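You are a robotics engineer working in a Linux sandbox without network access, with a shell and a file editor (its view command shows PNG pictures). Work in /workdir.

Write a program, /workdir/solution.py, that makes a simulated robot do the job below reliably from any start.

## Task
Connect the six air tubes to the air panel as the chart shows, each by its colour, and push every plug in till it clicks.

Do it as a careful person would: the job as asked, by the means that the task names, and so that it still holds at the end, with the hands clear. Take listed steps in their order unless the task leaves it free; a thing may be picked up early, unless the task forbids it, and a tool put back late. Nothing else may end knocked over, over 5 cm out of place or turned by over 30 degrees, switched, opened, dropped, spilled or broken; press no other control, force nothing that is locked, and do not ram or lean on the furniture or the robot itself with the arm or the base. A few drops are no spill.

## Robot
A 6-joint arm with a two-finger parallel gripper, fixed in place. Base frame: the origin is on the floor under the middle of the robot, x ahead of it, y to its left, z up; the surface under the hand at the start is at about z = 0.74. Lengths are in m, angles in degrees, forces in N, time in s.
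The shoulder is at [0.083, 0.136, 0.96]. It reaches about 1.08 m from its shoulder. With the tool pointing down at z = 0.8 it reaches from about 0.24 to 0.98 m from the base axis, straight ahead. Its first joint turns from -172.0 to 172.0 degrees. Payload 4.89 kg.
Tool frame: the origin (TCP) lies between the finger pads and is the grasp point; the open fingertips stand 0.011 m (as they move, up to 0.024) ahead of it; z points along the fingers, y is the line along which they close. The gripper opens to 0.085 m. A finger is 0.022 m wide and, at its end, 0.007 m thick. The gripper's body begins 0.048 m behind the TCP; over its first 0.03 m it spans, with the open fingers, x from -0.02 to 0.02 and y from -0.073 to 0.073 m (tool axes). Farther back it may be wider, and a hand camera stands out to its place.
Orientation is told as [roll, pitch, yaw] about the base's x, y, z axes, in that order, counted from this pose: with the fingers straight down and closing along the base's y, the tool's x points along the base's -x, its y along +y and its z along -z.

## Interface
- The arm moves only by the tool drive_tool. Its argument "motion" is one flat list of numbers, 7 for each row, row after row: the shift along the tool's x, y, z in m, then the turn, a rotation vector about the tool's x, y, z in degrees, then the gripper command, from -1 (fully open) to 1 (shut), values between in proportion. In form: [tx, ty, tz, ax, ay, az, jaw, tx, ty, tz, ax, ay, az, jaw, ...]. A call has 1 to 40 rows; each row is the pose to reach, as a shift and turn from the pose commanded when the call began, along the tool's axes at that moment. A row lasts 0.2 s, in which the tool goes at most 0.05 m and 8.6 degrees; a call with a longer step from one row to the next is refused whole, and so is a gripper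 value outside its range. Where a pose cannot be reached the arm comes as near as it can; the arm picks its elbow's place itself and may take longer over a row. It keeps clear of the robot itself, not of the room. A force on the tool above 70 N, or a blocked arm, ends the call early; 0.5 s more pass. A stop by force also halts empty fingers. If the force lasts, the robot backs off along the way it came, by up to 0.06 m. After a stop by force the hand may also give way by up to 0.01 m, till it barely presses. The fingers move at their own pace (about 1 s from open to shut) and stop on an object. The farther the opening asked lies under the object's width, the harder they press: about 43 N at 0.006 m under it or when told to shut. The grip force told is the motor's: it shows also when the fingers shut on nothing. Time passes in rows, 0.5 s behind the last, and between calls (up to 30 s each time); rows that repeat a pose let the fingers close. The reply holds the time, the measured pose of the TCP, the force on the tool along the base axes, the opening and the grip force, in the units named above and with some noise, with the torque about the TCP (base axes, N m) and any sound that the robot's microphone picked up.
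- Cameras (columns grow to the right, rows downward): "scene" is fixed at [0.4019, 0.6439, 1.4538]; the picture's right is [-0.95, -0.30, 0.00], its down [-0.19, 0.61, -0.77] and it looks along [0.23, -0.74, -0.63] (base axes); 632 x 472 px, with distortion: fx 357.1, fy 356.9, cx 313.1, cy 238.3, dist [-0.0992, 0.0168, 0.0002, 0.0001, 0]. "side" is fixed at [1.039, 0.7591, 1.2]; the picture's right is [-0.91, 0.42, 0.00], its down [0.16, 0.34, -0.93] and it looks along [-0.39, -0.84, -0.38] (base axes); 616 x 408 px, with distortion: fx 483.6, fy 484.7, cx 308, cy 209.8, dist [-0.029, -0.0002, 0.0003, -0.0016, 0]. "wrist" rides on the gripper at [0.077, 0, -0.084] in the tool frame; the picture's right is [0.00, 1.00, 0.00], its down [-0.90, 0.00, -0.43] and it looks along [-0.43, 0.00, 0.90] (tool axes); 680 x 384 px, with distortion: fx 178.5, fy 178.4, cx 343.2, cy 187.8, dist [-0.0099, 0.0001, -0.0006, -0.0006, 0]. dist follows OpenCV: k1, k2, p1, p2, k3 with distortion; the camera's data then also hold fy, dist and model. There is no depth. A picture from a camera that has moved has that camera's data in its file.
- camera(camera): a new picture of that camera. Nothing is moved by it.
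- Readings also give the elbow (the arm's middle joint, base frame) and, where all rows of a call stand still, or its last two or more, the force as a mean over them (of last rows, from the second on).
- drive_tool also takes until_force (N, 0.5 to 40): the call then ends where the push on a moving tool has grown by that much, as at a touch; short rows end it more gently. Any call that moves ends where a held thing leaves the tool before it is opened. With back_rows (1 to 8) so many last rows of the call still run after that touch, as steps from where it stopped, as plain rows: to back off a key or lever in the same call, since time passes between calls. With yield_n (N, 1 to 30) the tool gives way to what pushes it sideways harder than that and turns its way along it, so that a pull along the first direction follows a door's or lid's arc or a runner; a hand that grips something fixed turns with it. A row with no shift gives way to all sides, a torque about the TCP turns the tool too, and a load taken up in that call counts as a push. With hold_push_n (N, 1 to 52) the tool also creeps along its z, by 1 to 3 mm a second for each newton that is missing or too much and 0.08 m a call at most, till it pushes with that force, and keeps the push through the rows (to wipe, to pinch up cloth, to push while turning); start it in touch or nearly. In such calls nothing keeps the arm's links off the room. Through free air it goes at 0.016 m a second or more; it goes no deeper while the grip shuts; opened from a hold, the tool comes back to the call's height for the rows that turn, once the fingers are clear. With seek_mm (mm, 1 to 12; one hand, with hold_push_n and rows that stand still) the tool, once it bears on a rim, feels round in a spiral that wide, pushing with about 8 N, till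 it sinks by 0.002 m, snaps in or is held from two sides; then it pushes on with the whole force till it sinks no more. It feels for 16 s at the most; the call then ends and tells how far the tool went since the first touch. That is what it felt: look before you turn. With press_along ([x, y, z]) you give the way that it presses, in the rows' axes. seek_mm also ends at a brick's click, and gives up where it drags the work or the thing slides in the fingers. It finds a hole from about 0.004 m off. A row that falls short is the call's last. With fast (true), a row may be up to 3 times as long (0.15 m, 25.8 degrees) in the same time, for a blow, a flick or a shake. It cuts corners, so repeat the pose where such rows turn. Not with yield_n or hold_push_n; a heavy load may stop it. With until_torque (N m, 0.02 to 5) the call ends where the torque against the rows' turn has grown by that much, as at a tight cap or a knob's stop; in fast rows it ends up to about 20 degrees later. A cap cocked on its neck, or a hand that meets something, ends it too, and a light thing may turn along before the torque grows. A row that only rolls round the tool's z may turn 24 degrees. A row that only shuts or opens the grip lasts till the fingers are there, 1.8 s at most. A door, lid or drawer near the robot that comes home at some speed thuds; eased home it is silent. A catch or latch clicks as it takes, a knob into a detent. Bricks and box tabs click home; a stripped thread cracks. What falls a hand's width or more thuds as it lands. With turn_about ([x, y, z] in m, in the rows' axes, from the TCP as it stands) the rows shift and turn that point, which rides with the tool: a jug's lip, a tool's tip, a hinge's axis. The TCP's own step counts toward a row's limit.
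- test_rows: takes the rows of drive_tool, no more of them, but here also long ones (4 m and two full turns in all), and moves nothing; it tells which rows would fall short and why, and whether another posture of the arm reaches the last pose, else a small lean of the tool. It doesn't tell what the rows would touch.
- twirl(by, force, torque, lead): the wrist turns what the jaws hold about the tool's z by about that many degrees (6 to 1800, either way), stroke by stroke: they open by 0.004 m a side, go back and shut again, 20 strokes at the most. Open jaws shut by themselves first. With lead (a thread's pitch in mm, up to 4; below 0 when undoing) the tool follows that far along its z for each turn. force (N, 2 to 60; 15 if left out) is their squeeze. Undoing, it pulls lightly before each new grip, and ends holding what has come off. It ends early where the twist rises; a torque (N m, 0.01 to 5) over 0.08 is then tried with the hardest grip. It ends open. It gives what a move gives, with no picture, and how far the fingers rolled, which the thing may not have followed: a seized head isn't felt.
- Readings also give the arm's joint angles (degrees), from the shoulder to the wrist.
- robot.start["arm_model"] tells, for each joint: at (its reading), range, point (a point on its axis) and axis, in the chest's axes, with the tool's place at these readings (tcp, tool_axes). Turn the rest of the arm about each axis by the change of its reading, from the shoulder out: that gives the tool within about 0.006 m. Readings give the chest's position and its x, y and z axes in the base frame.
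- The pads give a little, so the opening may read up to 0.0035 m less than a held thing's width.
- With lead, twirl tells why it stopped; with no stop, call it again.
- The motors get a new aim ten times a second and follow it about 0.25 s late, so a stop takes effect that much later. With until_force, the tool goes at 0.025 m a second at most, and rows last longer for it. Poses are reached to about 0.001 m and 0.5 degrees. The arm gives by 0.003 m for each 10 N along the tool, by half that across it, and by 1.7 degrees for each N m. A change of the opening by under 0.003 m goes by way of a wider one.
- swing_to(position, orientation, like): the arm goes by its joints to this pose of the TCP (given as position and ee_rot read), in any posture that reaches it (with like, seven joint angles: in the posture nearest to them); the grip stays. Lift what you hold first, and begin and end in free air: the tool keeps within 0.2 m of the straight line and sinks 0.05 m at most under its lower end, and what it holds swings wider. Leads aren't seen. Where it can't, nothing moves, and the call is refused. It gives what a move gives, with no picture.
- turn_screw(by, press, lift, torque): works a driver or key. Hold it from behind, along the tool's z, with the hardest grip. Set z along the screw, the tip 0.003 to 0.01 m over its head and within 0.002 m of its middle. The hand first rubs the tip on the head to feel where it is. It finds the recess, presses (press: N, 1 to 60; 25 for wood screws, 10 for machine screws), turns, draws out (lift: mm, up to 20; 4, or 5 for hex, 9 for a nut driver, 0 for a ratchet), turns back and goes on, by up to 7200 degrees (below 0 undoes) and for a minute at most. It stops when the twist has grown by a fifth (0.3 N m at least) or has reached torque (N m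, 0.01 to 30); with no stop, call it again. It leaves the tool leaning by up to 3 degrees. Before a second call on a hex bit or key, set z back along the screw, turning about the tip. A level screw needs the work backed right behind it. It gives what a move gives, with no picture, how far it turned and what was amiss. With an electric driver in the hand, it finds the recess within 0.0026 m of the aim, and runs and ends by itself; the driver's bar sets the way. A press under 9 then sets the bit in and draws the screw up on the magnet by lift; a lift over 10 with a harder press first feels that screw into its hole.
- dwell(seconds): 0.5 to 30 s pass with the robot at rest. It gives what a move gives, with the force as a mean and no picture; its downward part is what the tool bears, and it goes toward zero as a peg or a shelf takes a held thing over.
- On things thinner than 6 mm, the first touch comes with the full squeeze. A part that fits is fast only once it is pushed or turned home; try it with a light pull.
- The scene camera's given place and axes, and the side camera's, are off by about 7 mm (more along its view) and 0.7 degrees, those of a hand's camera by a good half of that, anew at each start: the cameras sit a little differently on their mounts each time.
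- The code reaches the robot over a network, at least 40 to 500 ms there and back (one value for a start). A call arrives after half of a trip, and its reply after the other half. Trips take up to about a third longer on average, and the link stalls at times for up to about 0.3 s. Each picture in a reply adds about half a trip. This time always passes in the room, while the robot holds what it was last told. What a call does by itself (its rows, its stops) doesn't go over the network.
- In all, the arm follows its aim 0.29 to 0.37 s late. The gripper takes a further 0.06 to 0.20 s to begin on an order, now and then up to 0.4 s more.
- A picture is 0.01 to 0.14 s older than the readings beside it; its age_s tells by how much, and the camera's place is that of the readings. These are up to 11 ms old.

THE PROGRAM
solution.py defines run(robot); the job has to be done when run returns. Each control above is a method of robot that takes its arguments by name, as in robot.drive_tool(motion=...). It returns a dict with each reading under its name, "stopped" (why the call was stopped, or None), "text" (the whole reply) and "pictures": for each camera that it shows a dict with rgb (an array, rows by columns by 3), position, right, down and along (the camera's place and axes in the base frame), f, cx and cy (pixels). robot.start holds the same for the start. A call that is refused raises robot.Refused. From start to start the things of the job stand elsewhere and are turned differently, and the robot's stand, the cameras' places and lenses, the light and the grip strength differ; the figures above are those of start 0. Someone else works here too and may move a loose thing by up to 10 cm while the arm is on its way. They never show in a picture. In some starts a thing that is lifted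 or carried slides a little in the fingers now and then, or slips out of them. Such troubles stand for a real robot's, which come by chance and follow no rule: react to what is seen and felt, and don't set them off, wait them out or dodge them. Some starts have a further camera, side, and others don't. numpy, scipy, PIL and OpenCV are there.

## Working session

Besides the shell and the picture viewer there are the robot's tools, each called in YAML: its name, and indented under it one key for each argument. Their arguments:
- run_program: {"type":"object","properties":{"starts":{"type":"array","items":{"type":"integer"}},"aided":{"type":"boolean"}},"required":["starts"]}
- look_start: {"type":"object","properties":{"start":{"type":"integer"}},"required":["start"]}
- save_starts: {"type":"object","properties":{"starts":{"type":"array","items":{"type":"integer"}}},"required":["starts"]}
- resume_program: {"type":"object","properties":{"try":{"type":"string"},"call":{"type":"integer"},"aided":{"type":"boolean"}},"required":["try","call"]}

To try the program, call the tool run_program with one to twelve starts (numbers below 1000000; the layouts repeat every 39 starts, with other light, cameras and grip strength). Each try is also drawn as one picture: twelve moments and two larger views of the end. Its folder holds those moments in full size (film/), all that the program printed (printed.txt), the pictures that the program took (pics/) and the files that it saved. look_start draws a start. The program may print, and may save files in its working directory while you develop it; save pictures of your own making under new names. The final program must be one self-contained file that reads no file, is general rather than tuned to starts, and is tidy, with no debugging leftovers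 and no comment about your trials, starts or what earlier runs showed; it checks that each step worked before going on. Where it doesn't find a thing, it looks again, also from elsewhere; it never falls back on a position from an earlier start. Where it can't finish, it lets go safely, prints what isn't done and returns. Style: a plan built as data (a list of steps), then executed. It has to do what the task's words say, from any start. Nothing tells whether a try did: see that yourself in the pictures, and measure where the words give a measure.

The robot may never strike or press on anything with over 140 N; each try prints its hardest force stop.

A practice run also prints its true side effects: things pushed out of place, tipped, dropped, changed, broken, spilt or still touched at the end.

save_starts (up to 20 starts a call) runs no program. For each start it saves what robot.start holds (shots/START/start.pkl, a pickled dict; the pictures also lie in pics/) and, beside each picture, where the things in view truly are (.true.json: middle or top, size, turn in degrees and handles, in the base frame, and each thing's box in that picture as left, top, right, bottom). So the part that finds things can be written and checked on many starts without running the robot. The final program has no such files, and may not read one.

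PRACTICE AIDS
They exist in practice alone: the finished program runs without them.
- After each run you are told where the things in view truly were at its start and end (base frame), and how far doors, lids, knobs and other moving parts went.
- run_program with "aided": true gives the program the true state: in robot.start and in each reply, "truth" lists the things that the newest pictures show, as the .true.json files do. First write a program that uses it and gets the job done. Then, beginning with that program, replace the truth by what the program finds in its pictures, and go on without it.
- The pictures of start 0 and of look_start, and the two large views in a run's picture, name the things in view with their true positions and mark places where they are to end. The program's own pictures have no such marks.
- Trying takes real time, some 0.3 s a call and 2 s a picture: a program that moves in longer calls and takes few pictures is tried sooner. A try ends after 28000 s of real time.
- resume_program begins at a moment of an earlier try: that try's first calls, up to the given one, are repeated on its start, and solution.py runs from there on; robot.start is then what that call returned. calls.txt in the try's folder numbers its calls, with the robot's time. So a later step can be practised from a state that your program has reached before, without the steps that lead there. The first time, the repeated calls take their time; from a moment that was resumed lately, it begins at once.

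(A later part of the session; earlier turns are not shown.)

View /workdir/view/end061.png

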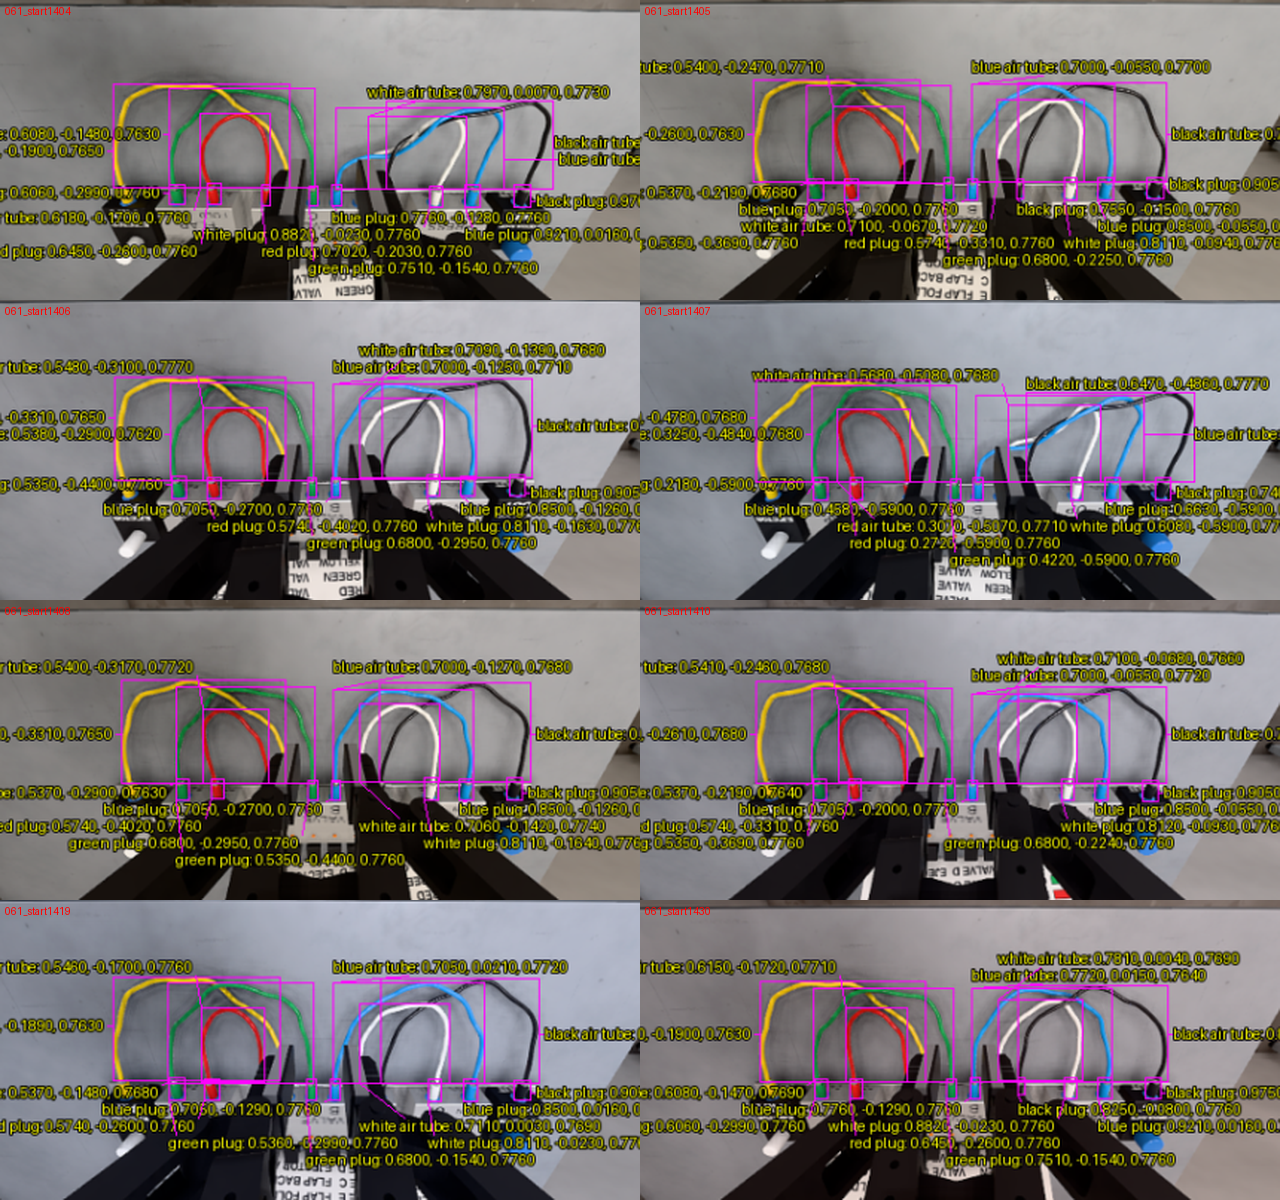

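View /workdir/view/end062.png

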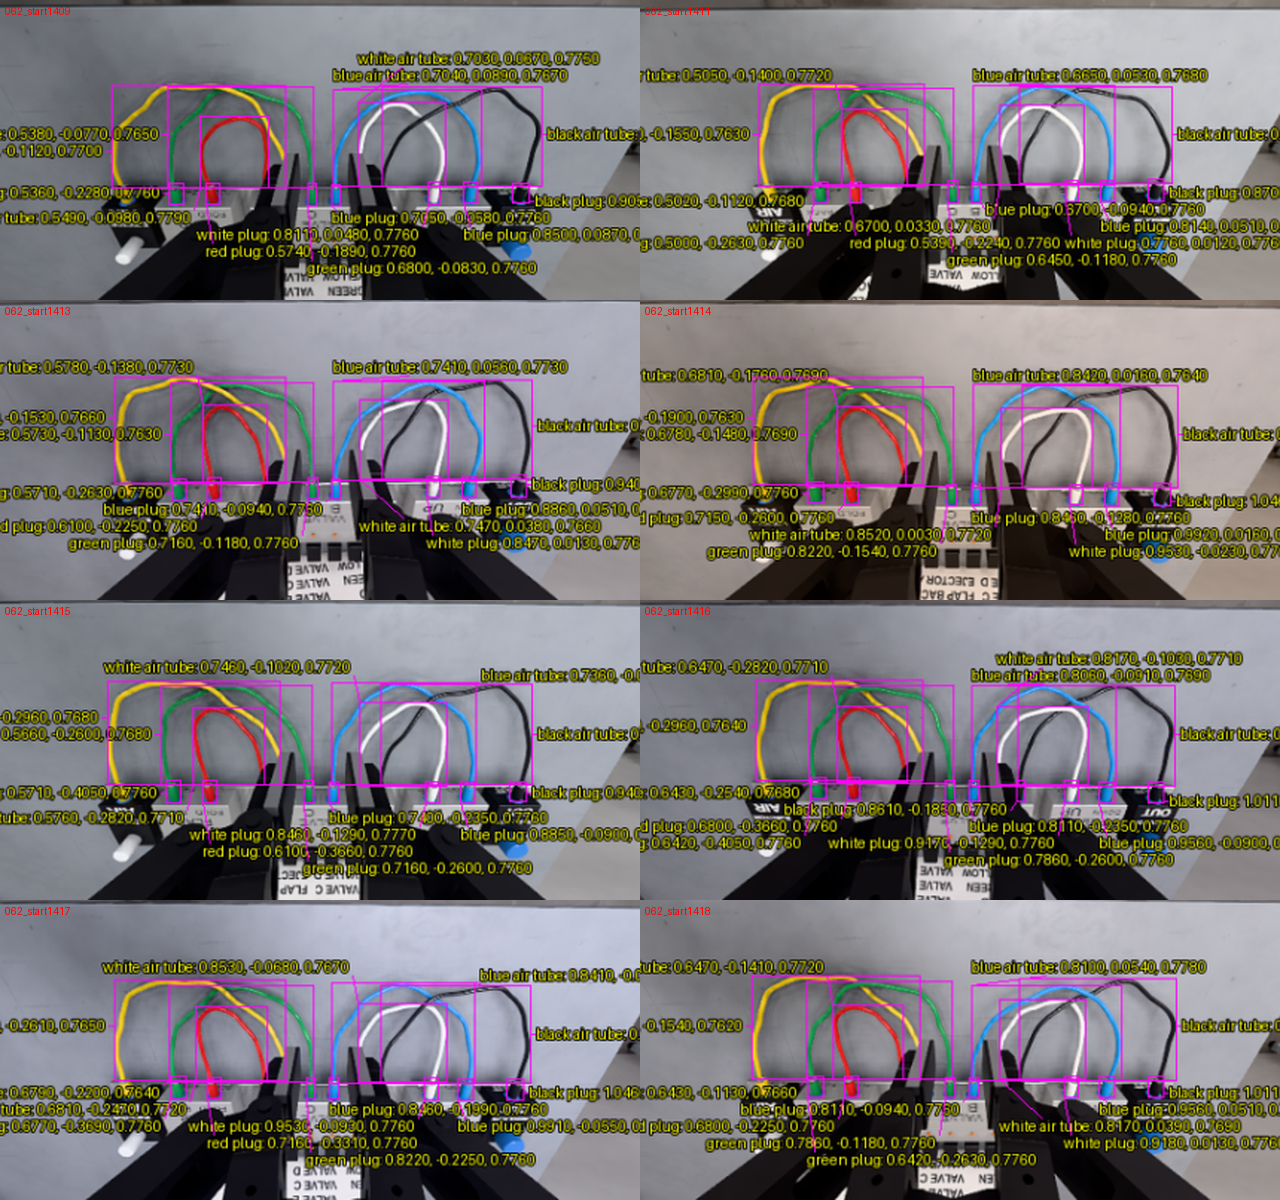

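View /workdir/view/end063.png

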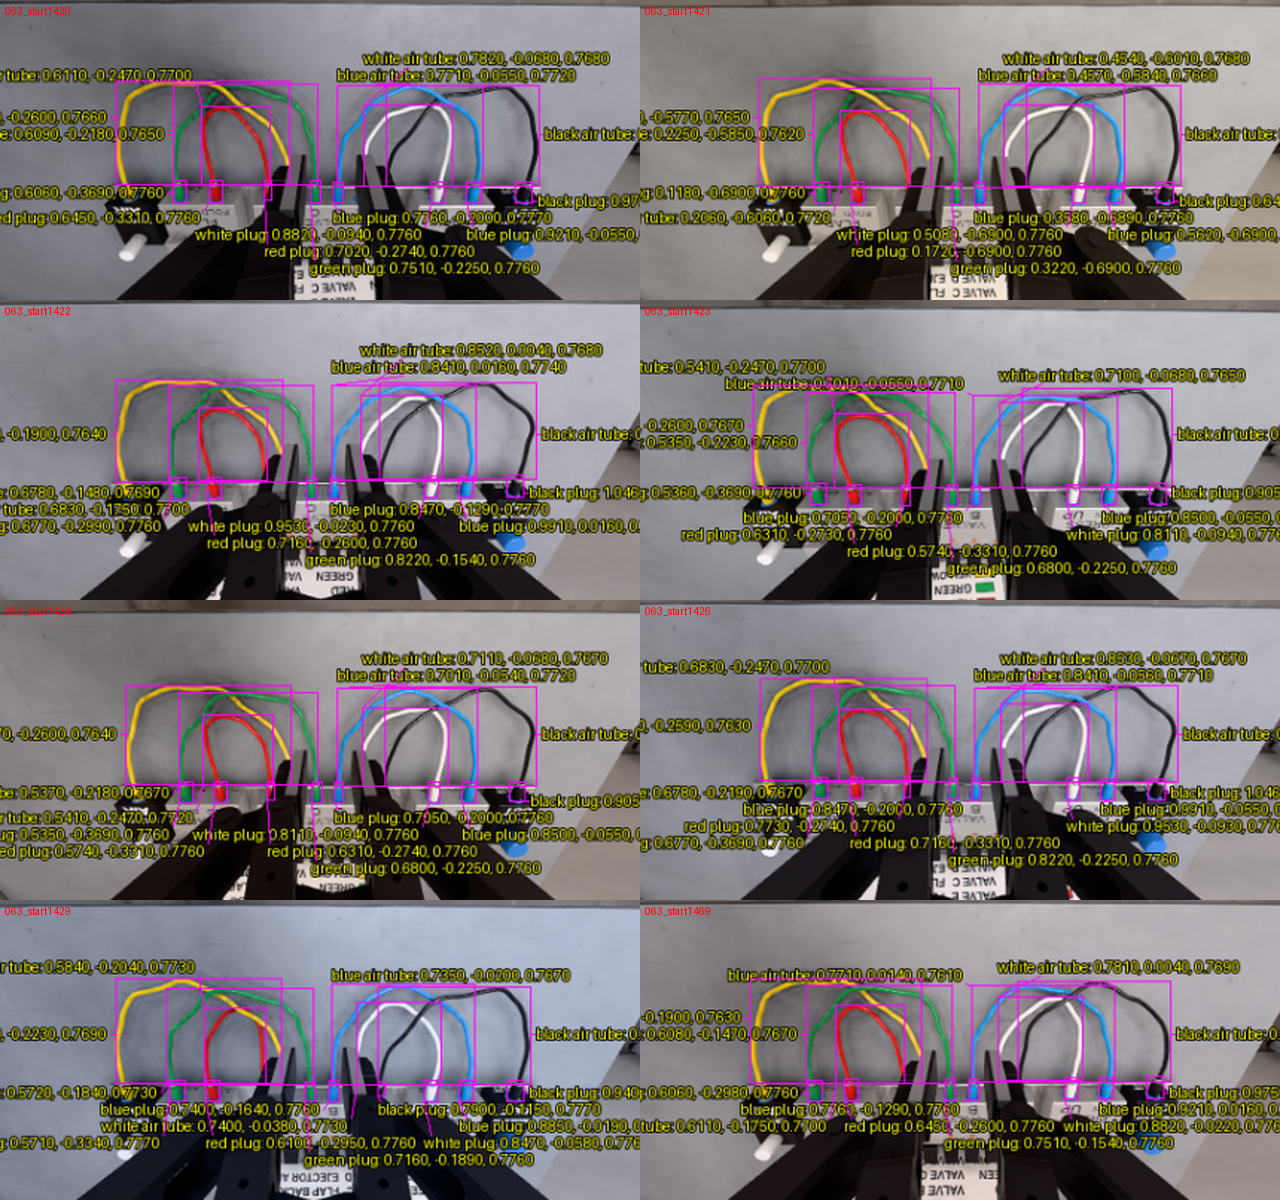

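```bash
cd /workdir; cmp solution.py dev/final_056.py && echo same; cat runs/059*/printed.txt runs/06[0-3]*/printed.txt | sed -E 's/^[A-Z ]+: //; s/(black|blue|white|red|green|yellow) //; s/[0-9]+ mm/N mm/' | sort | uniq -c | sort -rn; echo; for d in runs/059* runs/06[0-3]*; do n=$(grep -vc "All twelve" $d/printed.txt); echo $n; done | awk '{if($1>0)a++; t++} END{print a" of "t" had retries"}'; grep -n "don't hold\|don't get round\|is caught\|doesn't click\|isn't there" solution.py
```

```text
same
     40 All twelve plugs clicked in.
     19 other tubes crowd the plug
      8 the fingers don't get round the tube
      6 the fingers, N mm apart, don't hold the tube
      4 the plug isn't there to be taken
      2 the tube is caught
      1 the plug doesn't click into VALVE P

25 of 40 had retries
935:        raise Trouble(f"the fingers, {1000 * arm.width:.0f} mm apart, don't hold the {grasp.piece.colour} tube")
950:        raise Trouble(f"the fingers don't get round the {grasp.piece.colour} tube")
993:    """Takes the held piece through a list of (place, turn[, pitch]); `gently` ends it where the tube is caught."""
999:            raise Caught(f"the {grasp.piece.colour} tube is caught")
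1106:    raise Trouble(f"the plug doesn't click into {port}")
1397:            raise Trouble(f"the {step.colour} plug isn't there to be taken")
```

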